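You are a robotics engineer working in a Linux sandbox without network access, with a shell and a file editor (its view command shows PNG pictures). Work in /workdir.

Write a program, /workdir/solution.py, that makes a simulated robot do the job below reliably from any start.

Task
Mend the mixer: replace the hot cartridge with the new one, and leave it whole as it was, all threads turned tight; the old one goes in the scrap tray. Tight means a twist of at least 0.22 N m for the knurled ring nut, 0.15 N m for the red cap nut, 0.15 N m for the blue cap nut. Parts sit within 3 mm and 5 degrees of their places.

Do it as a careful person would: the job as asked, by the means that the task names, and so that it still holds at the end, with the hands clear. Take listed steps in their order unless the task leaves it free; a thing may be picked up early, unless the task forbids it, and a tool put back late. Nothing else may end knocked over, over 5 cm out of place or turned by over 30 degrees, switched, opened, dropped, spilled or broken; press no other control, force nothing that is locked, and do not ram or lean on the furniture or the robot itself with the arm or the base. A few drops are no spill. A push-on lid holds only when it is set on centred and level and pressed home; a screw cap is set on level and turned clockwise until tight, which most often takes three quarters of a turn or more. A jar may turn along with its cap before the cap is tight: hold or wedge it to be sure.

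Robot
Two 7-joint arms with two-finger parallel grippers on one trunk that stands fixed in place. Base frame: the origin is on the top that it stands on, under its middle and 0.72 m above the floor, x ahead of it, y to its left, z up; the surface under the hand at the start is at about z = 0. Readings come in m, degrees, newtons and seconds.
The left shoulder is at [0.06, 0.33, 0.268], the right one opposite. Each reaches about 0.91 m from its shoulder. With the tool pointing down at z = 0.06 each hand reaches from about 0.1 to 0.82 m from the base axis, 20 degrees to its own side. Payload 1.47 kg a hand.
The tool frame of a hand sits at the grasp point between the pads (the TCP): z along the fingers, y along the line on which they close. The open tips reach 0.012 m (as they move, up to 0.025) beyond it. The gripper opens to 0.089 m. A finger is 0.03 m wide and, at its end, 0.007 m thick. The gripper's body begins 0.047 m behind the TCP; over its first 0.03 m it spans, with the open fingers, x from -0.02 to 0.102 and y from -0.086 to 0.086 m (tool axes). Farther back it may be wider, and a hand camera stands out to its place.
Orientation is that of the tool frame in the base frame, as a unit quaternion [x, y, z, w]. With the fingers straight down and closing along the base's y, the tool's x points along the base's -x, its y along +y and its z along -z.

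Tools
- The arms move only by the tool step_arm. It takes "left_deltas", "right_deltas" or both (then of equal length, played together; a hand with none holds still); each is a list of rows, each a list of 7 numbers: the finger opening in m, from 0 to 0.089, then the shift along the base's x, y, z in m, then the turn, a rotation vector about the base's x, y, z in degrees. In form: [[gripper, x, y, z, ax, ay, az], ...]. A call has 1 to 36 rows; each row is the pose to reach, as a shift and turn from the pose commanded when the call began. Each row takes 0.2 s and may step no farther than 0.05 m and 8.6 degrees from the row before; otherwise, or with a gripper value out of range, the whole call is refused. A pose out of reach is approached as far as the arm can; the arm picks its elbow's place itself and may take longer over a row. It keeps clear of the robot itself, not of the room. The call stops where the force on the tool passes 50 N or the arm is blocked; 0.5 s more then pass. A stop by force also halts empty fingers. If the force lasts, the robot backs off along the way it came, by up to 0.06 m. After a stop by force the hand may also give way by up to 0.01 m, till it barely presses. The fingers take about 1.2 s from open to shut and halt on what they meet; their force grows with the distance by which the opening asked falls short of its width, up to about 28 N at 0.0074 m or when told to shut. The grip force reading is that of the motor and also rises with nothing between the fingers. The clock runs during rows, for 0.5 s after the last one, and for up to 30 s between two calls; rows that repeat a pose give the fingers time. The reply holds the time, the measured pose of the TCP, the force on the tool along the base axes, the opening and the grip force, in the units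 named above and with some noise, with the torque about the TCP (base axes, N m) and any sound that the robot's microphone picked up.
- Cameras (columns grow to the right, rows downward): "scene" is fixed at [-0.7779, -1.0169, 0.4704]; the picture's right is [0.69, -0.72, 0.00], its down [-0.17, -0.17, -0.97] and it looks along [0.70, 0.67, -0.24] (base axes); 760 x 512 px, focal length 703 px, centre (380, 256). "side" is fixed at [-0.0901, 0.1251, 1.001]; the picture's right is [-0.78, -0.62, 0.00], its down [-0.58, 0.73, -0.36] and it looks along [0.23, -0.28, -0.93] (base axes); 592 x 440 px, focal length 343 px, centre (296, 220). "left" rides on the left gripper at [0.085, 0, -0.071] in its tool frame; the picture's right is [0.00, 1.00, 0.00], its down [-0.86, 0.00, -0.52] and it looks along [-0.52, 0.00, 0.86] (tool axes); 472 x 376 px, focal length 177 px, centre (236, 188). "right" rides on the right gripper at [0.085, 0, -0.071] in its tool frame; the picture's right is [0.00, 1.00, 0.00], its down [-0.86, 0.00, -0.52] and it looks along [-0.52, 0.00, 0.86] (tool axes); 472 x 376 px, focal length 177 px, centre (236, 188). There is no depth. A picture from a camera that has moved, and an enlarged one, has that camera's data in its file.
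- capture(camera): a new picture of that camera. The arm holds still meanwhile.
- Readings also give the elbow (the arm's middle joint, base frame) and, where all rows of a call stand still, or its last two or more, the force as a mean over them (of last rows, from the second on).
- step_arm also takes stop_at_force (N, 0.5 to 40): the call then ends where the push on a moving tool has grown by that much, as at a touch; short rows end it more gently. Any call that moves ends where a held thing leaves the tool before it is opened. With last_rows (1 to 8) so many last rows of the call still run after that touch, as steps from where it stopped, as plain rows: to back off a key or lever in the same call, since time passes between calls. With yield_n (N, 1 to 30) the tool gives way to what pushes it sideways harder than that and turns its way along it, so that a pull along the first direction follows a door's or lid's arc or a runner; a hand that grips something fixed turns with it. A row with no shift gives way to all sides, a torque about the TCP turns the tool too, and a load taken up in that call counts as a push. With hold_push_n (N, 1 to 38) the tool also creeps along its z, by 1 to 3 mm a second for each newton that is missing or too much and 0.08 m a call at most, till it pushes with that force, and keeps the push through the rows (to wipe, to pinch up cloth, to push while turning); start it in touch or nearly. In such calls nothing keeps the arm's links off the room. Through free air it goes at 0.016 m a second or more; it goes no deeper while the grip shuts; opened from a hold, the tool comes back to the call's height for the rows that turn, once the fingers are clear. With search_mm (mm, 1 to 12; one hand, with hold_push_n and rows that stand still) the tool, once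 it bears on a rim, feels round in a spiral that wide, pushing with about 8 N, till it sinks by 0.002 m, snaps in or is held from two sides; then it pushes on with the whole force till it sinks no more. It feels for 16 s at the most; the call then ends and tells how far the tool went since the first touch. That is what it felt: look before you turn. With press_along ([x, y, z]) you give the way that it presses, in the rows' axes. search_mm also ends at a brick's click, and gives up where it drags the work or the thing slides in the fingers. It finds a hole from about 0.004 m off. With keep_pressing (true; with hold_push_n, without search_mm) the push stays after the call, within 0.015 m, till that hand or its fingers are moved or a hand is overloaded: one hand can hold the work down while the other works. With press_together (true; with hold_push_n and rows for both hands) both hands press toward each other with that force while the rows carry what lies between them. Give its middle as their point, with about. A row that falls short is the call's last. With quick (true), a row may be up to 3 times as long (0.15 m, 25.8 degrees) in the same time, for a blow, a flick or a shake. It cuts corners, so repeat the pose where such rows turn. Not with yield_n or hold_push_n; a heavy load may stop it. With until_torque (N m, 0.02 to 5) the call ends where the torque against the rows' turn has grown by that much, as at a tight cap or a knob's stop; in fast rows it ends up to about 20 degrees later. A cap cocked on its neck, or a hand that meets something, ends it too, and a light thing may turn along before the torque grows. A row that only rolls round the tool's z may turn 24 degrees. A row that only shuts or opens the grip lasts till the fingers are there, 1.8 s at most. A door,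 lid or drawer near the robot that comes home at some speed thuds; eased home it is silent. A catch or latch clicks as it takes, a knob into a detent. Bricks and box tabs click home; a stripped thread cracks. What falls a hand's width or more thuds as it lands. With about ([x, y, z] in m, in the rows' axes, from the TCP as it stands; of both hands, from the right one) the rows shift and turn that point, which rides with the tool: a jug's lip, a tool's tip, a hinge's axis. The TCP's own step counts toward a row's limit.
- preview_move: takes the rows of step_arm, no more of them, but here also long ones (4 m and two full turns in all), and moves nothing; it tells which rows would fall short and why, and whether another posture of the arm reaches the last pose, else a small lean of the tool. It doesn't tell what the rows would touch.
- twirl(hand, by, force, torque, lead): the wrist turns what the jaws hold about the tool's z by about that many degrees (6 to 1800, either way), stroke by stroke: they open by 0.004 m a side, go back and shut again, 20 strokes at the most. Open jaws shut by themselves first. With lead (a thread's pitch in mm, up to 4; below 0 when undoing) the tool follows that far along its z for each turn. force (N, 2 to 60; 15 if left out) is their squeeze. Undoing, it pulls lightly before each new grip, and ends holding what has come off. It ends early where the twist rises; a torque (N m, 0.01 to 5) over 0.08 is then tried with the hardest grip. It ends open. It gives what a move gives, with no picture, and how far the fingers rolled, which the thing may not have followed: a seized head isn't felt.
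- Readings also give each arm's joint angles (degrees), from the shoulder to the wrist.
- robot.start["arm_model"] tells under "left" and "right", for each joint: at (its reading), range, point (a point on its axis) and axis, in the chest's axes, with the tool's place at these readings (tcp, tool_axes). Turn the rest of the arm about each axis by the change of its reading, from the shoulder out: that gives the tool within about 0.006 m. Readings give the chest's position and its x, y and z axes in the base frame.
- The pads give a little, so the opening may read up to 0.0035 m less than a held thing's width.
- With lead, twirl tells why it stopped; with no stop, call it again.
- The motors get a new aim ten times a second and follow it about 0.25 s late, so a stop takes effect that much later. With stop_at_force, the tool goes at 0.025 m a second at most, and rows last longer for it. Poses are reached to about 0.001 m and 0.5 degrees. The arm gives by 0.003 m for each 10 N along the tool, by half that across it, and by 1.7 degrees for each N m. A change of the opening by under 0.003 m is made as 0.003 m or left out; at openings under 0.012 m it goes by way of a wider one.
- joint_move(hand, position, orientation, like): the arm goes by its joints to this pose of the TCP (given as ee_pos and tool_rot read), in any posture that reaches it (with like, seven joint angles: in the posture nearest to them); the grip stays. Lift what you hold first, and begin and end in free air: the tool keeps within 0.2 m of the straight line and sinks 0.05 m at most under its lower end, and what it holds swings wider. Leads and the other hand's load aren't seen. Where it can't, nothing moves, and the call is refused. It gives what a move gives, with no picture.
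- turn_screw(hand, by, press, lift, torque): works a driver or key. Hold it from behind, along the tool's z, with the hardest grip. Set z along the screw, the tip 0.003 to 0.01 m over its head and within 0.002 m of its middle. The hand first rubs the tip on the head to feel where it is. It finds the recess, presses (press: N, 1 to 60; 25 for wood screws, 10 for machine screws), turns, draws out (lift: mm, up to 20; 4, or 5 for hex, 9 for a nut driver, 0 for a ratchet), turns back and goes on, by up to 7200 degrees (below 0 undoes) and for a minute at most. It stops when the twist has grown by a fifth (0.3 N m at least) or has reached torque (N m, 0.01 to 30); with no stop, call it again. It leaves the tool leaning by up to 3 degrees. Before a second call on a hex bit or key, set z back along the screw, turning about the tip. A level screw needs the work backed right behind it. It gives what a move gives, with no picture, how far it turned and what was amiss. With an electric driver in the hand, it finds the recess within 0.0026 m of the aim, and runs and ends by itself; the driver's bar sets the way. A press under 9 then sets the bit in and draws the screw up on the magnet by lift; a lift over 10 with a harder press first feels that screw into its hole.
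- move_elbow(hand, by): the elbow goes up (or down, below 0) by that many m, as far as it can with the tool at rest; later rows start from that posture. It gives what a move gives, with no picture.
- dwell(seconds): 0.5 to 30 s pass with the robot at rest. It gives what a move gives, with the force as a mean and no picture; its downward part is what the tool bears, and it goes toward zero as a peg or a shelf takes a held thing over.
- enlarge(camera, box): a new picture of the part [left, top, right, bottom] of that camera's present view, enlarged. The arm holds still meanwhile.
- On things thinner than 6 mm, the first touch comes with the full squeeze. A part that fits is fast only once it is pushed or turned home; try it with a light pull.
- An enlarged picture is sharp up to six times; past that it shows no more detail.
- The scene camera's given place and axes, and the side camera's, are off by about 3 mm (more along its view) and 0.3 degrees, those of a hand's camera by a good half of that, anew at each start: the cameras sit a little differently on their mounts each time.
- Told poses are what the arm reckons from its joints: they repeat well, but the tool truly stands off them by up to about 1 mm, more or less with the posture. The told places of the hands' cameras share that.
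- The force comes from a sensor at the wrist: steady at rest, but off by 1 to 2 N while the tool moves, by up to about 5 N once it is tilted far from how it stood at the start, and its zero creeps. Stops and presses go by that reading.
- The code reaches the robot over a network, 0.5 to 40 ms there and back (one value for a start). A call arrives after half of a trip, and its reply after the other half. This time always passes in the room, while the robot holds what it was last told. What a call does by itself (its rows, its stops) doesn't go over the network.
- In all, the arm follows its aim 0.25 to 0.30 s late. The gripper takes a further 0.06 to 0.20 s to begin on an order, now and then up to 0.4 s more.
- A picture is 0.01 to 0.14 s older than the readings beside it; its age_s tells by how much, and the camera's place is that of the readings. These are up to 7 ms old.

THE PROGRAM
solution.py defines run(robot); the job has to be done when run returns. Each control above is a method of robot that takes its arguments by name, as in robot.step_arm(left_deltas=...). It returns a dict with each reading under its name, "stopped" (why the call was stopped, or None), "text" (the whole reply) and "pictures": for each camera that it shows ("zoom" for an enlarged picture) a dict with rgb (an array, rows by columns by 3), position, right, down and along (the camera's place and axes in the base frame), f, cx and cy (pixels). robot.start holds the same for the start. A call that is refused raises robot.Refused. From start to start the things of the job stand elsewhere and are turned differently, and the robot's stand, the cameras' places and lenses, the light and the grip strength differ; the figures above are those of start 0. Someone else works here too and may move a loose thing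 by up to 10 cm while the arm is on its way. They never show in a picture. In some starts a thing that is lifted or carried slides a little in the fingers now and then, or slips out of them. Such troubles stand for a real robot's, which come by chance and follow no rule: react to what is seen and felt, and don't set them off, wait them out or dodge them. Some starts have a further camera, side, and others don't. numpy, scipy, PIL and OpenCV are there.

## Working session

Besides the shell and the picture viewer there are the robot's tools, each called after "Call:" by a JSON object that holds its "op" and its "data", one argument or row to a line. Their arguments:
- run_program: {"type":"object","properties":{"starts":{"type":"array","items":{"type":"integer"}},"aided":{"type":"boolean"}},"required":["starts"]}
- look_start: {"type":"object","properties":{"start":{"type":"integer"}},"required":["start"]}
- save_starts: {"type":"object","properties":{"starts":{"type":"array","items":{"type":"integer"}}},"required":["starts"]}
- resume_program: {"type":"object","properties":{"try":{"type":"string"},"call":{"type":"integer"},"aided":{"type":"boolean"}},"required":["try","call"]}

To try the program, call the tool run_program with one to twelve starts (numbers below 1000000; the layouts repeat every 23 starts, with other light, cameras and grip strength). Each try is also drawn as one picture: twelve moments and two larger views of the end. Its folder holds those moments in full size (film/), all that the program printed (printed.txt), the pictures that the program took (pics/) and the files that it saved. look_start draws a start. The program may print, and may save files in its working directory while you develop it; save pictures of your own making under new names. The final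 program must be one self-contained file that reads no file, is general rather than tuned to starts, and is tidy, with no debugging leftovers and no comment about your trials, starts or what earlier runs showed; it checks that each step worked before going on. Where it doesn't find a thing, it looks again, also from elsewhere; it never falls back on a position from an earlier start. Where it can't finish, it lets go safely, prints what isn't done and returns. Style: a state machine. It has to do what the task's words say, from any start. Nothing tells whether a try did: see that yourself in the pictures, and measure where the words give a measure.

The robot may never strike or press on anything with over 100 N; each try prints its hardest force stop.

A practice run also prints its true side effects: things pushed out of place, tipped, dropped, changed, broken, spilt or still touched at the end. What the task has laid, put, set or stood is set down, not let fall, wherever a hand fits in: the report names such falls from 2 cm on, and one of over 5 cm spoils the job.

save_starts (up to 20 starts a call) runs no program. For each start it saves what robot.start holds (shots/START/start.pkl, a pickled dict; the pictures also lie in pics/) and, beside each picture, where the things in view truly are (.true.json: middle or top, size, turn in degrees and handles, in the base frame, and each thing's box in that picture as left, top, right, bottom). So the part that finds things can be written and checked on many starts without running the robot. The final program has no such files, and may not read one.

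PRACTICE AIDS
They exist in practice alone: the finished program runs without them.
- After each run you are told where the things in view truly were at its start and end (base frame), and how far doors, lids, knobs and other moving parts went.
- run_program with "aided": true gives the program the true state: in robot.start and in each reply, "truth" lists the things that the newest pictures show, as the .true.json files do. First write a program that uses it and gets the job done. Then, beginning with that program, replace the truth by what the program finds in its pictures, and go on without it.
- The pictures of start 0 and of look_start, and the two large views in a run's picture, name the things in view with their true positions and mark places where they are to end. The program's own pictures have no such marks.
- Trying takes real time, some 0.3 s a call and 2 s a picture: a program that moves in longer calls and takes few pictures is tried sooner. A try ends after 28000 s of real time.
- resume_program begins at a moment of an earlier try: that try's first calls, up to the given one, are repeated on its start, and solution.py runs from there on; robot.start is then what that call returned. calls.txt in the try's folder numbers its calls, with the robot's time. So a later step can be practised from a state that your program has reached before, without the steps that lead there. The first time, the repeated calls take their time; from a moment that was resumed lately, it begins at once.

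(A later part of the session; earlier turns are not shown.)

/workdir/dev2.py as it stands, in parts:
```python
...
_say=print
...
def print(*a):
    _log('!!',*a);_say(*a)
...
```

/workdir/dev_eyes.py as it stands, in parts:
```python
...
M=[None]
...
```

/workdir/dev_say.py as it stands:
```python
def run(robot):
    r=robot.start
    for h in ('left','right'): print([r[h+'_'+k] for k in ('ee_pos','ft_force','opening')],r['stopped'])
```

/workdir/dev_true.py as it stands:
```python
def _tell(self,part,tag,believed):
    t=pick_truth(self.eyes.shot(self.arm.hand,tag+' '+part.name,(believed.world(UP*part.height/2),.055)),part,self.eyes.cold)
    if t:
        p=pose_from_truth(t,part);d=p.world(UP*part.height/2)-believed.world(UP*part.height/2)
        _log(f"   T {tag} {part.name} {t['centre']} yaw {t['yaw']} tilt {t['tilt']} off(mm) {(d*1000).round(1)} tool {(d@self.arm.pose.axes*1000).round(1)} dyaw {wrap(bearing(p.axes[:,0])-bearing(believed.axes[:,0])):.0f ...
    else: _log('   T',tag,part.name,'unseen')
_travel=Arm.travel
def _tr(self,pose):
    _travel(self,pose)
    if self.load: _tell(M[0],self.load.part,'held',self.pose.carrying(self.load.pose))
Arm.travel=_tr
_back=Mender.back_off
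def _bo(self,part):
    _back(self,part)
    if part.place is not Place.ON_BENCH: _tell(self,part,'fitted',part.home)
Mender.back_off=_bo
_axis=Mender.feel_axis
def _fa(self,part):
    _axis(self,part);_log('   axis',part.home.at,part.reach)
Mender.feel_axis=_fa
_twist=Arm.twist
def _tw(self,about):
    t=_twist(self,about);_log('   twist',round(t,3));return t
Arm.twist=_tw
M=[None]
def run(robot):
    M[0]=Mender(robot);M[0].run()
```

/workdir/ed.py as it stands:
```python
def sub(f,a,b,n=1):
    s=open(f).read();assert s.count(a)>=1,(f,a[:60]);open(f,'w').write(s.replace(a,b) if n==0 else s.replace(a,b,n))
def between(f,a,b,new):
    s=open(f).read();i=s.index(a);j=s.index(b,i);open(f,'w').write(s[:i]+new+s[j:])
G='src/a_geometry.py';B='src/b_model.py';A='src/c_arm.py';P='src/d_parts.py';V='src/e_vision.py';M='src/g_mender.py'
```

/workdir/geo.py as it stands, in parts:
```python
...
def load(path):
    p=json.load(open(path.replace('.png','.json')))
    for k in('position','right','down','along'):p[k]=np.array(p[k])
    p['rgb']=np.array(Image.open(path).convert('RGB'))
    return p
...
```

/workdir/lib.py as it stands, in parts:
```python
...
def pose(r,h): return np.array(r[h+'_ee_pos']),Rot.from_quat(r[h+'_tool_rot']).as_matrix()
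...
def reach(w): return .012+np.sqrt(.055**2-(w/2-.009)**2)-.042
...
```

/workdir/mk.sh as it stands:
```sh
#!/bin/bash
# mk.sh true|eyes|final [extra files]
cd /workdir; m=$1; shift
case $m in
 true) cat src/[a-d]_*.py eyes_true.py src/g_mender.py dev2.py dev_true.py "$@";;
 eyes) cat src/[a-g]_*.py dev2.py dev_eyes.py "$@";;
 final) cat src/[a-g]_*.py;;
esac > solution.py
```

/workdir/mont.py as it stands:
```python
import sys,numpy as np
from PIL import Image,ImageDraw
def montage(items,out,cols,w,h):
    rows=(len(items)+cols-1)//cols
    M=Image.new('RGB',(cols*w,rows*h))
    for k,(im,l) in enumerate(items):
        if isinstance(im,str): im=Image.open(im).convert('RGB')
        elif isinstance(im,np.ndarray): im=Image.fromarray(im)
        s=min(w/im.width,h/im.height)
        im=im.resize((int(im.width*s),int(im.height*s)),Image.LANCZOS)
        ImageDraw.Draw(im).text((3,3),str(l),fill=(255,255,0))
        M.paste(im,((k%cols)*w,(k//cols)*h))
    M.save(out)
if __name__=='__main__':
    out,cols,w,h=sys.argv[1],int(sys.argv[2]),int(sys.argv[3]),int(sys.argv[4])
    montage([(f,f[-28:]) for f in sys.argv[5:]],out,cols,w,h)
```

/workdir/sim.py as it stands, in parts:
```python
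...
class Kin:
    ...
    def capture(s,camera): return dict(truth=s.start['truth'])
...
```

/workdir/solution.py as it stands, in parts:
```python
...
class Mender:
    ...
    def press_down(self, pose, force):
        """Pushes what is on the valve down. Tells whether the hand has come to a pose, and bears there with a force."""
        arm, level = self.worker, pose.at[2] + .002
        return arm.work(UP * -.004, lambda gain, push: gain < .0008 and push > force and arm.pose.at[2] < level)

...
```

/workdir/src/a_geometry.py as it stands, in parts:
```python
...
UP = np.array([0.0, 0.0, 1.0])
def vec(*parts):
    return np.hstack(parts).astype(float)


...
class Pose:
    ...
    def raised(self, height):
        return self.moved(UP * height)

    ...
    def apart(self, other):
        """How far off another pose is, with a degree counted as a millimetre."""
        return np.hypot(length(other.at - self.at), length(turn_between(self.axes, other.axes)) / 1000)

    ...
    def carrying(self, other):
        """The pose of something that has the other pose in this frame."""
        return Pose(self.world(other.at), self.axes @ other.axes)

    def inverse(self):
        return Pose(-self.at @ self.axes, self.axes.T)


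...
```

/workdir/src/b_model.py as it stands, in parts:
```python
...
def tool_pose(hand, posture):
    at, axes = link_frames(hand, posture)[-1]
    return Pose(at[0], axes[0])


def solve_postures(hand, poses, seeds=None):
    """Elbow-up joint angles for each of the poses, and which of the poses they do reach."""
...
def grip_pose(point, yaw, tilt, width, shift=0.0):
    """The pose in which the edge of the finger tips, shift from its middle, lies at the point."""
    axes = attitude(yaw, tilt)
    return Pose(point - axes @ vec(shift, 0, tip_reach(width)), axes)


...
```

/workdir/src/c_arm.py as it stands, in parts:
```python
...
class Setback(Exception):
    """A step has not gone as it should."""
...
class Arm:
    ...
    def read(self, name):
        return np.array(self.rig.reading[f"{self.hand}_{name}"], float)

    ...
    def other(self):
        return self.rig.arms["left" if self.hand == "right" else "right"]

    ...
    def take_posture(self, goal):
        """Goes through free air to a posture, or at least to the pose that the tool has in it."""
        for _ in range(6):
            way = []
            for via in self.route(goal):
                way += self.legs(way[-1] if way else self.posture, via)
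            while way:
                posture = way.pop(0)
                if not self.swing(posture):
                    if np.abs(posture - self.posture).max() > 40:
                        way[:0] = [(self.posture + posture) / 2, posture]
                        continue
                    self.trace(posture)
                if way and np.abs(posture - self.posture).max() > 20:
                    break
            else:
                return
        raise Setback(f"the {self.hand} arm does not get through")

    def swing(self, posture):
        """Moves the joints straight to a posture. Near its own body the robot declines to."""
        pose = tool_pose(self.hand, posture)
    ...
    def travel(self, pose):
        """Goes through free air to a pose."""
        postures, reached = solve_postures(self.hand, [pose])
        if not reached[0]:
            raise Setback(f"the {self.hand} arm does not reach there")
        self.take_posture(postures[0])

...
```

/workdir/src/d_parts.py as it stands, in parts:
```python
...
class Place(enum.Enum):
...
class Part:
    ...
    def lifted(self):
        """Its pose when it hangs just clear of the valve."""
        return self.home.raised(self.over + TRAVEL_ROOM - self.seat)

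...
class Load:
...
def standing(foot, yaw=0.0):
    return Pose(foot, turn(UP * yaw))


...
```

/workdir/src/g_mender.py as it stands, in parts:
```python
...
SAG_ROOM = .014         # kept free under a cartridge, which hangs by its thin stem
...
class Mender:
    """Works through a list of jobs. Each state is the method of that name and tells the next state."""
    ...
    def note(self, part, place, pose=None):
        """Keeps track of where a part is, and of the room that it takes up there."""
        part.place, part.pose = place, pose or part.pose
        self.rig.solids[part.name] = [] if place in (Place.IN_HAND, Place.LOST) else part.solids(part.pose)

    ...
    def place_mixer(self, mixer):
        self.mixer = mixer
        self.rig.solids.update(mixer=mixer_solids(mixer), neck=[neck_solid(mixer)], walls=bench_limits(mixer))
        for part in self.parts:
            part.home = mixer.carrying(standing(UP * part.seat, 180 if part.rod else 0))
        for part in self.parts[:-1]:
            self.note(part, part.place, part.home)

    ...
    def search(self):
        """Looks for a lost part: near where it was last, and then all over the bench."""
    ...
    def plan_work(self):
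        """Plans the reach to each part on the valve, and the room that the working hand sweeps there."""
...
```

Call:
{"op": "resume_program", "data": {
  "try": "066_start216",
  "call": 97
}}

```text
start 216: the program ran to its end; ended at 136 s after 0 calls; force stops 0; side effects: none; picture: runs/068_start216/film.png
truly, at the start (base frame, m): new cartridge middle [0.178, 0.217, 0.01], turned -10.0 degrees; chrome shroud middle [0.065, 0.225, 0.062], turned -90.0 degrees; tap lever middle [0.043, 0.225, 0.089], turned -90.0 degrees; chrome shroud middle [0.065, 0.075, 0.062], turned -90.0 degrees; tap lever middle [0.043, 0.075, 0.089], turned -90.0 degrees; red cap nut middle [0.065, 0.225, 0.106], turned -90.0 degrees; blue cap nut middle [0.065, 0.075, 0.106], turned -90.0 degrees; scrap top [0.235, -0.15, 0.004], turned -90.0 degrees; leaflet middle [0.411, 0.046, 0.133], turned -90.0 degrees; scrap tray middle [0.235, -0.15, 0.015], turned -90.0 degrees
truly, at the end (base frame, m): new cartridge middle [0.239, 0.197, 0.039], turned -20.0 degrees; chrome shroud middle [0.065, 0.225, 0.062], turned -90.0 degrees; tap lever middle [0.043, 0.225, 0.089], turned -90.0 degrees; chrome shroud middle [0.065, 0.075, 0.062], turned -90.0 degrees; tap lever middle [0.043, 0.075, 0.089], turned -90.0 degrees; red cap nut middle [0.065, 0.225, 0.106], turned -90.0 degrees; blue cap nut middle [0.065, 0.075, 0.106], turned -90.0 degrees; scrap top [0.235, -0.15, 0.004], turned -90.0 degrees; leaflet middle [0.411, 0.046, 0.133], turned -90.0 degrees
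[[0.3094, 0.2304, 0.2869], [-0.4, 0.1, 0.3], 0.0339] None
[[0.341, -0.4322, 0.4364], [0.0, 0.1, 0.0], 0.0339] None
```

```bash
cd /workdir && ./mk.sh final && cmp solution.py backup/final_066.py && echo restored
```

```text
restored
```

```bash
cd /workdir && cp dev_say.py solution.py
```

```text
(no output)
```

Call:
{"op": "resume_program", "data": {
  "try": "066_start216",
  "call": 294
}}

```text
start 216: the program ran to its end; ended at 629 s after 0 calls; force stops 0; side effects: mx lever hot on the floor; mx worn is still touched; picture: runs/069_start216/film.png
truly, at the start (base frame, m): new cartridge middle [0.178, 0.217, 0.01], turned -10.0 degrees; chrome shroud middle [0.065, 0.225, 0.062], turned -90.0 degrees; tap lever middle [0.043, 0.225, 0.089], turned -90.0 degrees; chrome shroud middle [0.065, 0.075, 0.062], turned -90.0 degrees; tap lever middle [0.043, 0.075, 0.089], turned -90.0 degrees; red cap nut middle [0.065, 0.225, 0.106], turned -90.0 degrees; blue cap nut middle [0.065, 0.075, 0.106], turned -90.0 degrees; scrap top [0.235, -0.15, 0.004], turned -90.0 degrees; leaflet middle [0.411, 0.046, 0.133], turned -90.0 degrees; scrap tray middle [0.235, -0.15, 0.015], turned -90.0 degrees
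truly, at the end (base frame, m): new cartridge middle [0.239, 0.197, 0.039], turned -20.0 degrees; chrome shroud middle [0.36, 0.361, 0.018], turned -167.0 degrees; tap lever middle [-0.69, -0.024, -0.711], turned 73.0 degrees; chrome shroud middle [0.065, 0.075, 0.062], turned -90.0 degrees; tap lever middle [0.043, 0.075, 0.089], turned -90.0 degrees; knurled ring nut middle [0.261, -0.32, 0.013], turned 172.0 degrees; red cap nut middle [0.199, 0.262, 0.008], turned 69.0 degrees; blue cap nut middle [0.065, 0.075, 0.106], turned -90.0 degrees; hot cartridge middle [0.065, 0.226, 0.094], turned -90.0 degrees; scrap top [0.235, -0.15, 0.004], turned -90.0 degrees; leaflet middle [0.411, 0.046, 0.133], turned -90.0 degrees; scrap tray middle [0.235, -0.15, 0.015], turned -90.0 degrees
[[-0.4978, 0.5345, 0.3119], [-0.2, -0.2, 0.2], 0.0339] None
[[0.07, 0.2192, 0.1334], [0.4, -0.5, -1.2], 0.0075] None
```

```bash
cd /workdir && ./mk.sh final && cmp solution.py backup/final_066.py && echo restored; python3 mont.py /tmp/z.png 4 354 282 $(for n in 263 265 268 275 333 334 335 337 345 346 350 353 359 364 368 373; do echo runs/066_start210/pics/${n}_zoom.png; done)
```

```text
restored
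```

View /tmp/z.png

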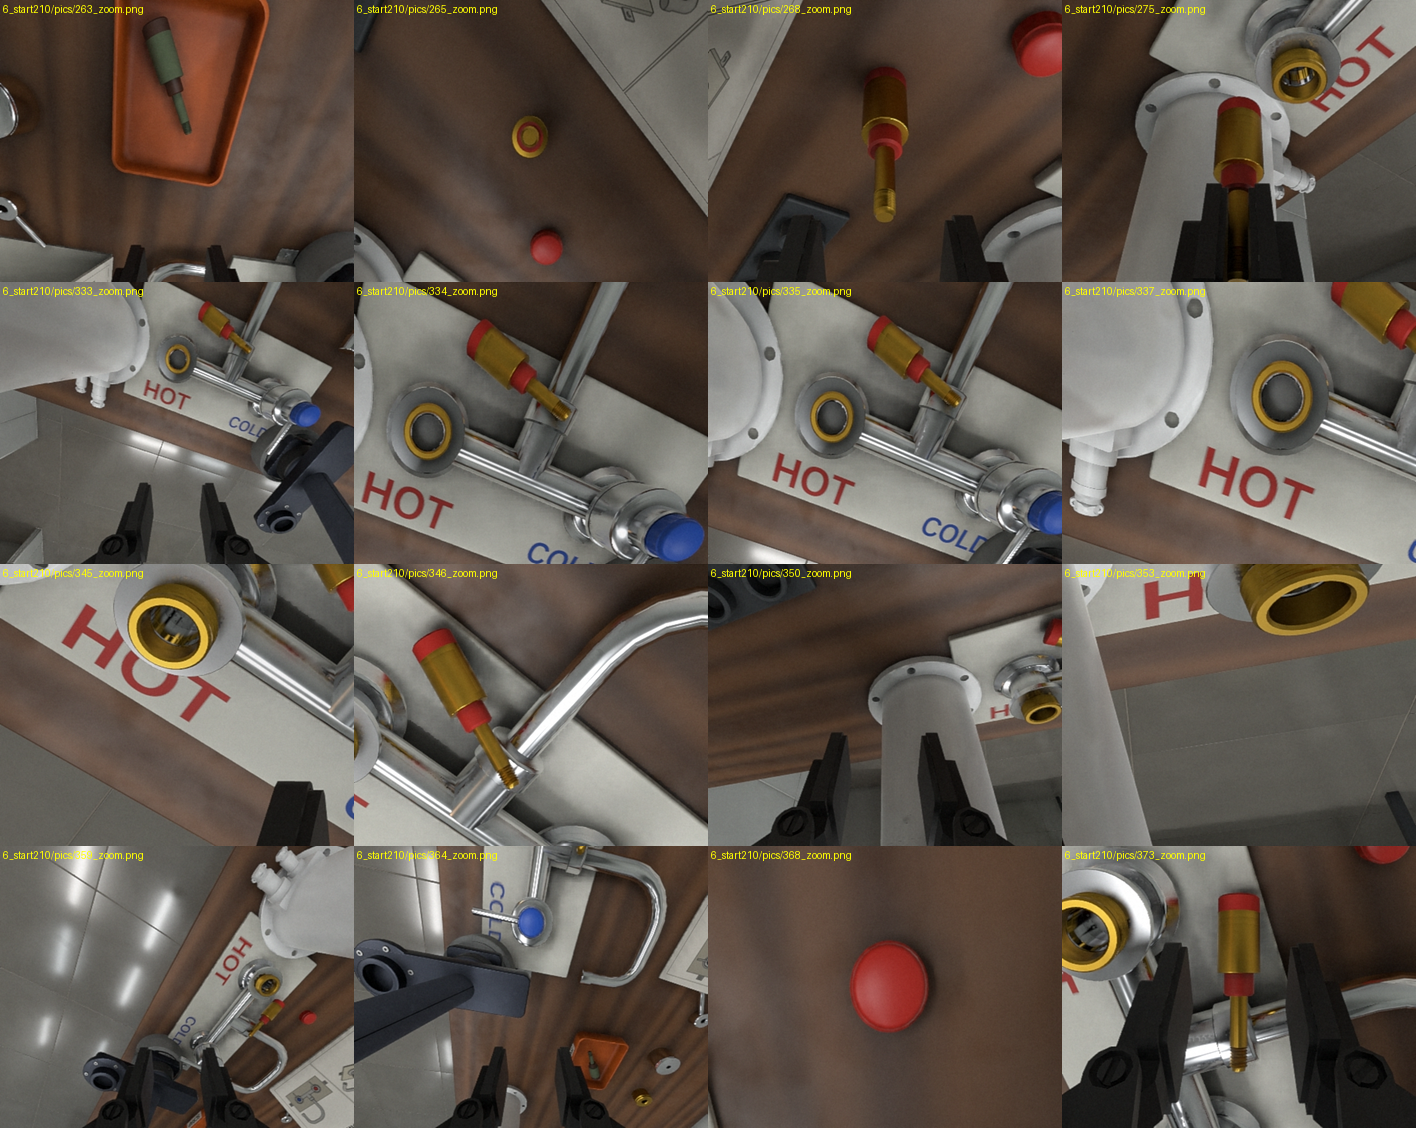

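```bash
cd /workdir && sed -n 226,256p runs/066_start210/calls.txt | awk 'NR>1{printf "%s:%s%.1f ",$1,substr($4,1,1),$2-p} {p=$2}'; echo; cat > dev_say.py <<'EOF'
def run(robot):
    r=robot.start
    print([r['right_'+k] for k in ('ee_pos','tool_rot','ft_force','opening')],r['stopped'])
    print([l[:300] for l in r['text'].split('\n') if not l.startswith(('left','right','time','chest','stopped','truth'))])
    r=robot.enlarge(camera='right',box=[156,130,316,258])
    print([t for t in r['truth'] if 'new' in t['name']])
    robot.capture(camera='right');robot.capture(camera='left')
EOF
cp dev_say.py solution.py
```

```text
227:s1.6 228:s1.8 229:j1.1 230:s1.6 231:e0.0 232:s3.1 233:s1.1 234:s17.2 235:s1.0 236:s1.1 237:s17.1 238:s1.1 239:s1.1 240:s1.0 241:s1.1 242:s1.2 243:s1.1 244:s1.2 245:s1.1 246:s1.2 247:s1.2 248:s1.1 249:s1.2 250:s0.9 251:s1.2 252:s1.0 253:j0.9 254:s1.2 255:s2.1 256:s1.1 
```

Call:
{"op": "resume_program", "data": {
  "try": "066_start210",
  "call": 236,
  "aided": true
}}

```text
start 210: the program ran to its end; ended at 547 s after 3 calls; force stops 0; side effects: mx cartridge hot is still touched; picture: runs/070_start210/film.png
truly, at the start (base frame, m): new cartridge middle [0.245, 0.274, 0.039], turned 83.0 degrees; chrome shroud middle [0.065, 0.225, 0.062], turned -90.0 degrees; tap lever middle [0.043, 0.225, 0.089], turned -90.0 degrees; chrome shroud middle [0.065, 0.075, 0.062], turned -90.0 degrees; tap lever middle [0.043, 0.075, 0.089], turned -90.0 degrees; red cap nut middle [0.065, 0.225, 0.106], turned -90.0 degrees; blue cap nut middle [0.065, 0.075, 0.106], turned -90.0 degrees; scrap top [0.235, -0.15, 0.004], turned -90.0 degrees; leaflet middle [0.391, 0.244, 0.133], turned -92.0 degrees; scrap tray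 middle [0.235, -0.15, 0.015], turned -90.0 degrees
truly, at the end (base frame, m): new cartridge middle [0.08, 0.228, 0.095], turned 88.0 degrees; chrome shroud middle [0.381, -0.119, 0.018], turned -153.0 degrees; tap lever middle [0.388, -0.001, 0.009], turned -146.0 degrees; chrome shroud middle [0.065, 0.075, 0.062], turned -90.0 degrees; tap lever middle [0.043, 0.075, 0.089], turned -90.0 degrees; knurled ring nut middle [0.4, -0.24, 0.013], turned 47.0 degrees; red cap nut middle [0.2, 0.219, 0.008], turned 72.0 degrees; blue cap nut middle [0.065, 0.075, 0.106], turned -90.0 degrees; scrap top [0.235, -0.15, 0.004], turned -90.0 degrees; leaflet middle [0.391, 0.244, 0.133], turned -92.0 degrees; scrap tray middle [0.235, -0.15, 0.015], turned -90.0 degrees
[[0.0841, 0.2224, 0.1339], [0.875, -0.46, -0.136, -0.074], [0.2, 0.1, 0.3], 0.0076] stopped in row 2 (right hand): the force on the tool changed by as much as was asked; the commanded pose now lies on the row's line, as far along as the tool got
[]
[{'name': 'new cartridge', 'centre': [0.08, 0.229, 0.095], 'size': [0.02, 0.02, 0.078], 'yaw': 88.0, 'tilt': 1, 'foot_top_z': [0.056, 0.134]}]
```

```bash
cd /workdir && ./mk.sh final && cmp solution.py backup/final_066.py && echo restored
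```

```text
restored
```

```bash
cd /workdir && cat > tcp.py <<'EOF'
import json,sys,glob,numpy as np
def tcp(f):
    s=json.load(open(f));r,d,a=(np.array(s[k]) for k in('right','down','along'))
    C=np.column_stack([r,d,a]);T=np.column_stack([[0,1,0],[-.857,0,-.515],[-.515,0,.857]])
    R=C@T.T
    return np.array(s['position'])-R@[.085,0,-.071],R
if __name__=='__main__':
    for d in sorted(glob.glob('runs/066_*')+glob.glob('runs/053_*')):
        out=[]
        for f in sorted(glob.glob(d+'/pics/*_zoom.json')):
            p,R=tcp(f)
            if .14<p[2]<.18 and min(np.hypot(p[0]-.07,p[1]-y) for y in(.22,-.075))<.04 and R[2,2]<-.88: out.append((f[-13:-10],p.round(4).tolist()))
        print(d,out)
EOF
python3 tcp.py
```

```text
runs/053_start194 [('271', [0.0684, 0.2193, 0.1698])]
runs/053_start195 [('309', [0.0688, 0.2188, 0.1692])]
runs/053_start196 [('356', [0.0698, 0.2177, 0.1686])]
runs/053_start197 [('273', [0.0685, 0.2193, 0.1698])]
runs/053_start198 [('301', [0.0696, 0.2181, 0.169])]
runs/053_start199 [('240', [0.0635, -0.0752, 0.1649])]
runs/053_start200 [('268', [0.0704, 0.2194, 0.1692])]
runs/053_start201 [('266', [0.0699, 0.2193, 0.1693])]
runs/053_start202 [('329', [0.0699, 0.2191, 0.1692])]
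runs/053_start203 [('328', [0.0694, 0.2181, 0.1697])]
runs/053_start204 [('301', [0.0701, 0.2194, 0.169])]
runs/053_start205 [('273', [0.0692, 0.2179, 0.1687])]
runs/066_start206 [('281', [0.0688, 0.2202, 0.1688])]
runs/066_start207 [('249', [0.0646, -0.0743, 0.1655])]
runs/066_start208 [('256', [0.0646, -0.0751, 0.166])]
runs/066_start209 [('273', [0.0689, 0.2192, 0.1692])]
runs/066_start210 [('275', [0.0998, 0.2291, 0.1664]), ('397', [0.0689, 0.2192, 0.1689])]
runs/066_start211 [('274', [0.0706, 0.2193, 0.169])]
runs/066_start212 [('240', [0.0643, -0.0753, 0.165])]
runs/066_start213 [('300', [0.0685, 0.2185, 0.169])]
runs/066_start214 [('288', [0.0691, 0.219, 0.1692])]
runs/066_start215 [('276', [0.07, 0.2184, 0.1696])]
runs/066_start216 [('420', [0.0698, 0.2188, 0.169])]
runs/066_start217 [('291', [0.0682, 0.2181, 0.1691])]
```

```bash
cd /workdir && sed -n 40,100p src/a_geometry.py; cat runs/0{33,37,47,52,54}_*/log.txt | grep -E '^  #' | grep -oE "\[['\"].*" | sed -E 's/[0-9.]+/N/g' | cut -c1-170 | sort | uniq -c | sort -rn | head -20; cat runs/0{33,37,47,52,54}_*/log.txt | grep -c DECLINED; cat runs/0{33,37,47,52,54}_*/log.txt | grep -c ' joint '
```

```text
    return np.degrees(np.arctan2(v[..., 1], v[..., 0]))


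def wrap(angle):
    return (angle + 180.0) % 360.0 - 180.0


def turn(rotation_vector):
    return Rotation.from_rotvec(rotation_vector, degrees=True).as_matrix()


def turn_between(start, end):
    """The rotation vector that takes one orientation to another."""
    return Rotation.from_matrix(end @ np.swapaxes(start, -1, -2)).as_rotvec(degrees=True)


def attitude(yaw, tilt=0.0):
    """Fingers down, the camera's side toward yaw, and the hand leaning to that side by tilt."""
    return turn(UP * yaw) @ np.diag([1.0, -1.0, -1.0]) @ turn(vec(0, -tilt, 0))


@dataclass(frozen=True)
class Pose:
    at: np.ndarray
    axes: np.ndarray

    def moved(self, shift):
        return Pose(self.at + shift, self.axes)

    def raised(self, height):
        return self.moved(UP * height)

    def turned(self, rotation_vector, about):
        rotation = turn(rotation_vector)
        return Pose(about + rotation @ (self.at - about), rotation @ self.axes)

    def toward(self, other, share):
        rotation = turn(turn_between(self.axes, other.axes) * share)
        return Pose(self.at + (other.at - self.at) * share, rotation @ self.axes)

    def apart(self, other):
        """How far off another pose is, with a degree counted as a millimetre."""
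        return np.hypot(length(other.at - self.at), length(turn_between(self.axes, other.axes)) / 1000)

    def world(self, local):
        return self.at + local @ self.axes.T

    def local(self, world):
        return (world - self.at) @ self.axes

    def carrying(self, other):
        """The pose of something that has the other pose in this frame."""
        return Pose(self.world(other.at), self.axes @ other.axes)

    def inverse(self):
        return Pose(-self.at @ self.axes, self.axes.T)


def stacked(poses):
    return np.array([pose.at for pose in poses]), np.array([pose.axes for pose in poses])

    649 ['head pan, tilt: [N, N]']
    384 ['stops so far: N, the hardest at N N']
      5 ['the right tool went since the first touch: [N, -N, -N]']
      3 ['the right tool went since the first touch: [-N, -N, -N]']
      2 ['the right tool went since the first touch: [N, N, -N]']
      2 ['the right tool went since the first touch: [-N, N, -N]']
      1 ['the right tool went since the first touch: [-N, -N, -N]', 'stops so far: N, the hardest at N N']
      1 ['heard: thud, thud']
28
3922
```

```bash
cd /workdir && python3 - <<'EOF'
from ed import *
sub(A,'''                    break
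            else:
                return
        raise Setback(f"the {self.hand} arm does not get through")''','''                    break
            if self.pose.apart(tool_pose(self.hand, goal)) < .006:
                return
        raise Setback(f"the {self.hand} arm does not get through")''')
EOF
cat > dev_tr.py <<'EOF'
def run(robot):
    m=M[0]=Mender(robot);arm=m.worker;new=m.parts[-1];arm.other.stowed=True;arm.stowed=False;arm.grip=0
    _say(arm.pose.at,arm.posture,robot.start['stopped'])
    m.place_mixer(standing(vec(.065,.225,0)));m.plan_work()
    for p in m.parts: m.note(p,Place.LOST,p.home)
    grip=new.grip(new.reach.middle,new.reach.tilt)
    arm.load=Load(new,grip.inverse(),new.width,new.gape)
    goal=new.lifted.carrying(grip).raised(SAG_ROOM)
    _say(new.reach,goal.at,solve_postures('right',[goal])[0])
    try: arm.travel(goal)
    except Setback as s: _say('setback',s)
    _say(arm.pose.at,arm.pose.apart(goal),arm.posture)
    _say(open('log.txt').read())
EOF
./mk.sh eyes dev_tr.py
```

```text
(no output)
```

Call:
{"op": "resume_program", "data": {
  "try": "066_start210",
  "call": 230
}}

```text
start 210: the program ran to its end; ended at 527 s after 1 calls; force stops 0; side effects: mx cartridge hot is still touched; picture: runs/071_start210/film.png
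truly, at the start (base frame, m): new cartridge middle [0.245, 0.274, 0.039], turned 83.0 degrees; chrome shroud middle [0.065, 0.225, 0.062], turned -90.0 degrees; tap lever middle [0.043, 0.225, 0.089], turned -90.0 degrees; chrome shroud middle [0.065, 0.075, 0.062], turned -90.0 degrees; tap lever middle [0.043, 0.075, 0.089], turned -90.0 degrees; red cap nut middle [0.065, 0.225, 0.106], turned -90.0 degrees; blue cap nut middle [0.065, 0.075, 0.106], turned -90.0 degrees; scrap top [0.235, -0.15, 0.004], turned -90.0 degrees; leaflet middle [0.391, 0.244, 0.133], turned -92.0 degrees; scrap tray middle [0.235, -0.15, 0.015], turned -90.0 degrees
truly, at the end (base frame, m): new cartridge middle [0.065, 0.225, 0.131], turned 87.0 degrees; chrome shroud middle [0.381, -0.119, 0.018], turned -153.0 degrees; tap lever middle [0.388, -0.001, 0.009], turned -146.0 degrees; chrome shroud middle [0.065, 0.075, 0.062], turned -90.0 degrees; tap lever middle [0.043, 0.075, 0.089], turned -90.0 degrees; knurled ring nut middle [0.4, -0.24, 0.013], turned 47.0 degrees; red cap nut middle [0.2, 0.219, 0.008], turned 72.0 degrees; blue cap nut middle [0.065, 0.075, 0.106], turned -90.0 degrees; scrap top [0.235, -0.15, 0.004], turned -90.0 degrees; leaflet middle [0.391, 0.244, 0.133], turned -92.0 degrees; scrap tray middle [0.235, -0.15, 0.015], turned -90.0 degrees
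[0.1001 0.2288 0.1678] [ 79.   12.2   4.3 116.8  15.9  38.  127.6] None
Reach(tilt=18, low=np.float64(297.5), high=np.float64(312.5)) [0.0694 0.2187 0.1692] [[ 85.8639  10.0345   0.1269 119.3833  18.4389  37.8671 127.6356]]
[0.0694 0.2183 0.1693] 0.00046474914625970013 [ 80.2  10.    5.9 119.5  16.9  37.7 128.7]
  #1 joint r t=527.4 p=[0.0694, 0.2183, 0.1693] F=[-0.1, -0.1, -1.3] Mz=-0.01 o=0.0076 g=27.8 q=[80, 10, 6, 120, 17, 38, 129]
```

```bash
cd /workdir && ./mk.sh final
```

```text
(no output)
```

```bash
cd /workdir && cat > dev_say.py <<'EOF'
def run(robot):
    r=robot.start
    print([r['right_'+k] for k in ('ee_pos','ft_force','opening')],r['stopped'])
    print([l[:300] for l in r['text'].split('\n') if not l.startswith(('left','right','time','chest','stopped','truth'))])
EOF
cp dev_say.py solution.py
```

```text
(no output)
```

Call:
{"op": "resume_program", "data": {
  "try": "066_start216",
  "call": 315
}}

```text
start 216: the program ran to its end; ended at 658 s after 0 calls; force stops 0; side effects: mx lever hot on the floor; mx worn was dropped, not set down; picture: runs/072_start216/film.png
truly, at the start (base frame, m): new cartridge middle [0.178, 0.217, 0.01], turned -10.0 degrees; chrome shroud middle [0.065, 0.225, 0.062], turned -90.0 degrees; tap lever middle [0.043, 0.225, 0.089], turned -90.0 degrees; chrome shroud middle [0.065, 0.075, 0.062], turned -90.0 degrees; tap lever middle [0.043, 0.075, 0.089], turned -90.0 degrees; red cap nut middle [0.065, 0.225, 0.106], turned -90.0 degrees; blue cap nut middle [0.065, 0.075, 0.106], turned -90.0 degrees; scrap top [0.235, -0.15, 0.004], turned -90.0 degrees; leaflet middle [0.411, 0.046, 0.133], turned -90.0 degrees; scrap tray middle [0.235, -0.15, 0.015], turned -90.0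 degrees
truly, at the end (base frame, m): new cartridge middle [0.239, 0.197, 0.039], turned -20.0 degrees; chrome shroud middle [0.36, 0.361, 0.018], turned -167.0 degrees; tap lever middle [-0.69, -0.024, -0.711], turned 73.0 degrees; chrome shroud middle [0.065, 0.075, 0.062], turned -90.0 degrees; tap lever middle [0.043, 0.075, 0.089], turned -90.0 degrees; knurled ring nut middle [0.261, -0.32, 0.013], turned 172.0 degrees; red cap nut middle [0.199, 0.262, 0.008], turned 69.0 degrees; blue cap nut middle [0.065, 0.075, 0.106], turned -90.0 degrees; hot cartridge middle [0.224, -0.065, 0.01], turned -120.0 degrees; scrap top [0.236, -0.155, 0.004], turned -92.0 degrees; leaflet middle [0.411, 0.046, 0.133], turned -90.0 degrees; scrap tray middle [0.236, -0.155, 0.015], turned -92.0 degrees
[[0.0695, 0.2167, 0.0829], [-1.3, -19.2, 39.1], 0.0] None
[]
```

```bash
cd /workdir && ./mk.sh final
```

```text
(no output)
```

```bash
cd /workdir && python3 - <<'EOF'
import glob,re,numpy as np
rows=[]
for f in sorted(glob.glob('runs/0[345]*_start*/log.txt')):
    st=None;seq=[]
    def flush():
        if st and seq and max(s[0] for s in seq)>36: rows.append((f[5:17],st,[(round(a),round(z*1000)) for a,z in seq if a>8][-7:]))
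    for l in open(f):
        if l.startswith('@'): flush();st=' '.join(l.split()[1:3]);seq=[]
        m=re.search(r'p=\[(.*?)\] F=\[(.*?)\]',l)
        if m:
            F=np.array(eval(m[2]));seq.append((np.linalg.norm(F),eval(m[1])[2]))
    flush()
print(len(glob.glob('runs/0[345]*_start*/log.txt')),len(rows))
for r in rows[-30:]: print(r)
EOF
grep -h 'stopped in' runs/0[345]*_start*/log.txt | grep -v 'as much as was asked' | sed -E 's/.*stopped in row [0-9]+//; s/[0-9.]+/N/g' | cut -c1-110 | sort | uniq -c | sort -rn | head
```

```text
109 5
('034_start138', 'fit new', [(14, 124), (15, 121), (20, 120), (21, 116), (28, 116), (35, 115), (40, 115)])
('035_start120', 'seat new', [(13, 144), (16, 144), (24, 144), (31, 143), (37, 143)])
('035_start138', 'seat new', [(13, 147), (16, 146), (23, 146), (25, 143), (32, 143), (39, 142)])
('035_start138', 'seat new', [(13, 143), (19, 143), (24, 143), (29, 143), (36, 142), (43, 142)])
('035_start138', 'seat new', [(14, 143), (17, 143), (23, 143), (29, 143), (36, 143)])
    105  (right hand): the torque grew by the amount asked; the commanded pose is now the measured one 
     35  (left hand): the torque grew by the amount asked; the commanded pose is now the measured one 
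     29  (right hand): the held thing left the tool; the commanded pose is now the measured one 
      7  (right hand): it sank and bears again, or is held from two sides; the commanded pose is now the measured one 
      5  (right hand): the torque grew by the amount asked; the commanded pose is now the measured one ['stops so far:
      5  (right hand): the torque grew by the amount asked; the commanded pose is now the measured one ['head pan, til
      4  (left hand): the held thing left the tool; the commanded pose is now the measured one 
      3  (left hand): the torque grew by the amount asked; the commanded pose is now the measured one ['head pan, tilt
      2  (right hand): the held thing left the tool; the commanded pose is now the measured one ['head pan, tilt: [N, 
      2  (right hand): the force on the tool passed its limit at N N (the readings are from after the stop); the comma
```

```bash
cd /workdir && for f in $(grep -l 'passed its limit' runs/0[345]*_start*/log.txt); do echo $f; grep -B7 -A2 'passed its limit' $f | cut -c1-190 | head -24; done; ls runs/066_start216/pics | grep png | awk -F_ '$1>=380 && $1<=452' | tr '\n' ' '; python3 mont.py /tmp/z.png 4 354 282 $(for n in 381 388 390 393 401 402 405 406 408 411 414 420; do echo runs/066_start216/pics/${n}_zoom.png; done)
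```

```text
runs/037_start159/log.txt
  #247 step_12 r t=548.1 p=[0.0689, 0.2195, 0.1324] F=[0.0, -0.5, 0.7] Mz=0.01 o=0.0 g=22.6 q=[87, 14, -1, 121, 21, 33, 126] {'stop_a': 4} stopped in row 12 (right hand): the force on the to
  #248 step_3 r t=549.2 p=[0.069, 0.2197, 0.1325] F=[-0.1, -0.4, 0.8] Mz=0.0 o=0.0 g=22.7 q=[87, 14, -1, 121, 21, 33, 126] {'stop_a': 4} stopped in row 3 (right hand): the force on the tool 
  #249 step_3 r t=550.4 p=[0.0691, 0.2199, 0.1323] F=[-0.6, -1.5, 5.8] Mz=0.01 o=0.0 g=21.6 q=[87, 14, -1, 121, 21, 32, 125]   
  #250 step_3 r t=551.5 p=[0.0692, 0.22, 0.1321] F=[-0.7, -5.5, 12.7] Mz=0.02 o=0.0 g=22.3 q=[87, 14, 0, 121, 21, 32, 125]   
  #251 step_3 r t=552.7 p=[0.0693, 0.22, 0.132] F=[-0.2, -5.5, 16.6] Mz=0.02 o=0.0 g=22.1 q=[87, 14, 0, 122, 21, 32, 125]   
  #252 step_3 r t=553.9 p=[0.0693, 0.2199, 0.1319] F=[0.0, -4.4, 21.0] Mz=0.02 o=0.0 g=21.8 q=[87, 13, 0, 122, 22, 31, 124]   
  #253 step_3 r t=555.0 p=[0.0697, 0.2201, 0.1318] F=[-0.4, -5.5, 26.0] Mz=0.02 o=0.0 g=22.6 q=[87, 13, 0, 122, 22, 30, 124]   
  #254 step_2 r t=555.9 p=[0.0696, 0.2193, 0.1321] F=[0.3, -1.3, 1.6] Mz=0.01 o=0.0 g=21.6 q=[87, 13, 0, 122, 22, 30, 124]  stopped in row 2 (right hand): the force on the tool passed its li
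  #255 step_2 r t=556.9 p=[0.0697, 0.22, 0.1709] F=[0.0, 0.1, -0.3] Mz=0.01 o=0.0 g=22.7 q=[87, 10, -1, 119, 19, 38, 128]   ['stops so far: 1, the hardest at 50 N']
  #256 step_1 r t=558.0 p=[0.0692, 0.2199, 0.1707] F=[-0.1, -0.1, 0.0] Mz=0.0 o=0.0167 g=0.1 q=[87, 10, -1, 119, 19, 38, 128]   ['stops so far: 1, the hardest at 50 N']
runs/037_start165/log.txt
  #255 step_1 r t=557.3 p=[0.0691, 0.2194, 0.1714] F=[-0.3, -0.4, 0.2] Mz=-0.01 o=0.0 g=23.0 q=[84, 10, 2, 119, 18, 38, 128]   
  #256 step_12 r t=560.2 p=[0.07, 0.2192, 0.1321] F=[-0.6, -0.7, 1.6] Mz=-0.02 o=0.0 g=22.5 q=[87, 14, -1, 121, 22, 32, 125] {'stop_a': 4} stopped in row 12 (right hand): the force on the to
  #257 step_2 r t=561.3 p=[0.0701, 0.2191, 0.1321] F=[-0.2, -0.7, 1.0] Mz=-0.01 o=0.0 g=21.8 q=[87, 14, -1, 121, 22, 32, 125] {'stop_a': 4} stopped in row 2 (right hand): the force on the to
  #258 step_3 r t=562.4 p=[0.0701, 0.2193, 0.1318] F=[0.4, -3.4, 6.7] Mz=-0.02 o=0.0 g=22.1 q=[87, 14, -1, 122, 22, 32, 125]   
  #259 step_3 r t=563.6 p=[0.0701, 0.2194, 0.1317] F=[0.0, -5.2, 12.8] Mz=-0.01 o=0.0 g=22.0 q=[87, 14, -1, 122, 22, 32, 124]   
  #260 step_3 r t=564.7 p=[0.0701, 0.2194, 0.1316] F=[-0.5, -5.8, 16.4] Mz=-0.02 o=0.0 g=22.3 q=[87, 14, 0, 122, 22, 31, 124]   
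  #261 step_3 r t=565.9 p=[0.0701, 0.2201, 0.1314] F=[-0.2, -5.4, 22.0] Mz=-0.01 o=0.0 g=22.0 q=[87, 13, 0, 122, 23, 31, 124]   
  #262 step_3 r t=567.2 p=[0.0699, 0.2201, 0.1324] F=[-0.1, -1.8, 1.5] Mz=-0.03 o=0.0 g=22.4 q=[87, 13, 0, 122, 23, 30, 123]  stopped in row 3 (right hand): the force on the tool passed its 
  #263 step_3 r t=568.4 p=[0.0699, 0.2204, 0.1322] F=[-1.0, -1.6, 6.0] Mz=-0.03 o=0.0 g=21.4 q=[86, 13, 0, 123, 23, 30, 123]   ['stops so far: 1, the hardest at 50 N']
  #264 step_3 r t=569.5 p=[0.0699, 0.2205, 0.132] F=[-1.9, -3.2, 12.0] Mz=-0.02 o=0.0 g=22.2 q=[86, 13, 0, 123, 24, 29, 122]   ['stops so far: 1, the hardest at 50 N']
381_zoom.png 388_zoom.png 390_zoom.png 393_zoom.png 401_zoom.png 402_zoom.png 405_zoom.png 406_zoom.png 408_zoom.png 409_zoom.png 411_zoom.png 414_zoom.png 420_zoom.png 448_zoom.png 451_zoom.png 
```

View /tmp/z.png

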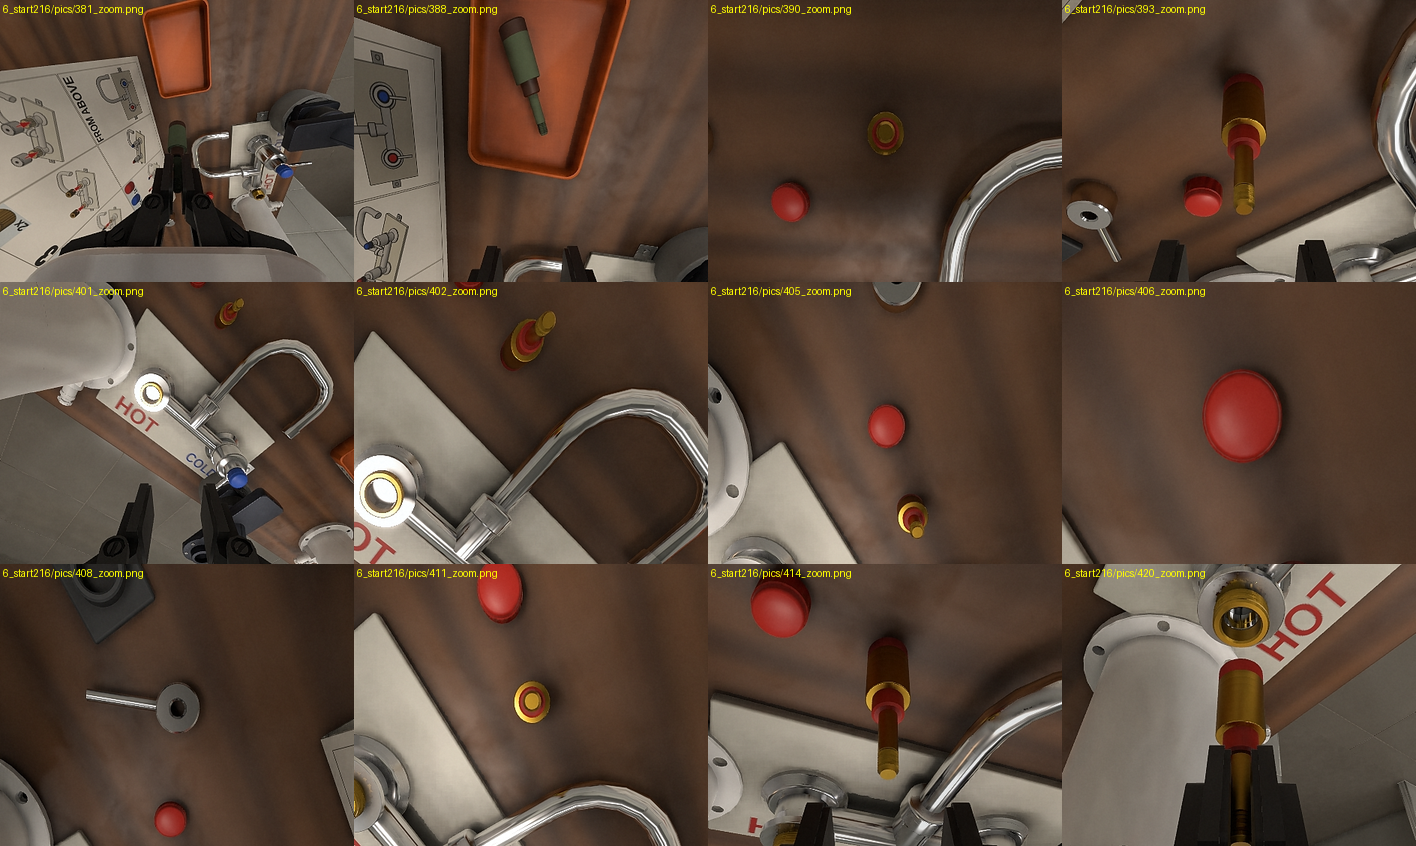

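```bash
cd /workdir && python3 - <<'EOF'
import glob,re,numpy as np
for f in sorted(glob.glob('runs/047_start*/log.txt')+glob.glob('runs/05[24]_start*/log.txt')):
    st=None;seq=[]
    def flush():
        if st and st.startswith('seat'): print(f[5:17],st,seq)
    for l in open(f):
        if l.startswith('@'): flush();st=' '.join(l.split()[1:3]);seq=[]
        m=re.search(r'step_3 .*p=\[(.*?)\] F=\[(.*?)\]',l)
        if m and 'stop_a' not in l: seq.append((round(eval(m[2])[2]),round(eval(m[1])[2]*1000,1)))
    flush()
EOF
python3 - <<'EOF'
exec(''.join(open(f).read() for f in sorted(__import__('glob').glob('/workdir/src/[a-g]_*.py'))))
for t in (0,12,18,21,24): print(t,(grip_pose(UP*.108,305,t,0).at*1000).round(1))
EOF
grep -n "def grip_pose" -A10 src/b_model.py; grep -n "def tip_reach" -A6 src/b_model.py
```

```text
047_start181 seat new []
047_start181 seat new [(7, 131.9), (10, 131.8), (16, 131.7)]
047_start182 seat new [(6, 132.0), (12, 131.8), (14, 131.4)]
047_start183 seat new [(7, 130.8), (12, 130.7), (15, 130.6)]
047_start184 seat new [(8, 132.4), (14, 132.3)]
047_start185 seat new [(8, 132.1), (15, 132.0)]
047_start186 seat new []
047_start186 seat new [(6, 132.1), (12, 131.9), (16, 131.9)]
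047_start187 seat new [(6, 130.9), (13, 130.8), (16, 130.8)]
047_start188 seat old []
047_start189 seat new [(8, 132.6), (15, 132.5)]
047_start190 seat new [(6, 131.5), (11, 131.3), (16, 131.2)]
047_start191 seat new [(7, 131.5), (12, 131.3), (16, 131.3)]
047_start193 seat new [(7, 131.0), (13, 130.8), (17, 130.8)]
052_start181 seat new [(7, 131.9), (12, 131.7), (16, 131.6)]
052_start186 seat new [(6, 132.3), (12, 132.3), (16, 132.2)]
052_start187 seat new [(6, 130.6), (12, 130.6), (16, 130.5)]
052_start188 seat new [(6, 132.0), (11, 131.8), (16, 131.7)]
054_start194 seat new [(5, 131.6), (10, 131.6), (15, 131.4)]
054_start195 seat new [(7, 131.6), (11, 131.5), (17, 131.4)]
0 [  0.    0.  132.3]
12 [  2.9  -4.1 131.7]
18 [  4.3  -6.1 131.1]
21 [  5.   -7.1 130.6]
24 [  5.7  -8.1 130.2]
93:def grip_pose(point, yaw, tilt, width, shift=0.0):
94-    """The pose in which the edge of the finger tips, shift from its middle, lies at the point."""
95-    axes = attitude(yaw, tilt)
96-    return Pose(point - axes @ vec(shift, 0, tip_reach(width)), axes)
97-
98-
99-def view_pose(point, yaw, slant, distance):
100-    """A pose from which the hand's camera sees a point from the side of yaw, slant off the upright."""
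101-    axes = attitude(yaw, max(0, slant - 30))
102-    camera = point + distance * (heading(yaw) * np.sin(np.radians(slant)) + UP * np.cos(np.radians(slant)))
103-    return Pose(camera - axes @ CAMERA_MOUNT, axes)
88:def tip_reach(opening):
89-    """How far the finger tips stand out beyond the TCP."""
90-    return np.sqrt(.055 ** 2 - (opening / 2 - .009) ** 2) - .030
91-
92-
93-def grip_pose(point, yaw, tilt, width, shift=0.0):
94-    """The pose in which the edge of the finger tips, shift from its middle, lies at the point."""
```

```bash
cd /workdir && python3 - <<'EOF'
from ed import *
sub(M,"arm, level = self.worker, pose.at[2] + .002","arm, level = self.worker, pose.at[2] + .003")
EOF
./mk.sh final && python3 -c "import ast;ast.parse(open('solution.py').read())" && awk 'length>120' solution.py | wc -l && diff backup/final_066.py solution.py; cp solution.py backup/final_073.py && rm -rf backup/src_073 && cp -r src backup/src_073
```

```text
0
540c540
<             else:
---
>             if self.pose.apart(tool_pose(self.hand, goal)) < .006:
2252c2252
<         arm, level = self.worker, pose.at[2] + .002
---
>         arm, level = self.worker, pose.at[2] + .003
```

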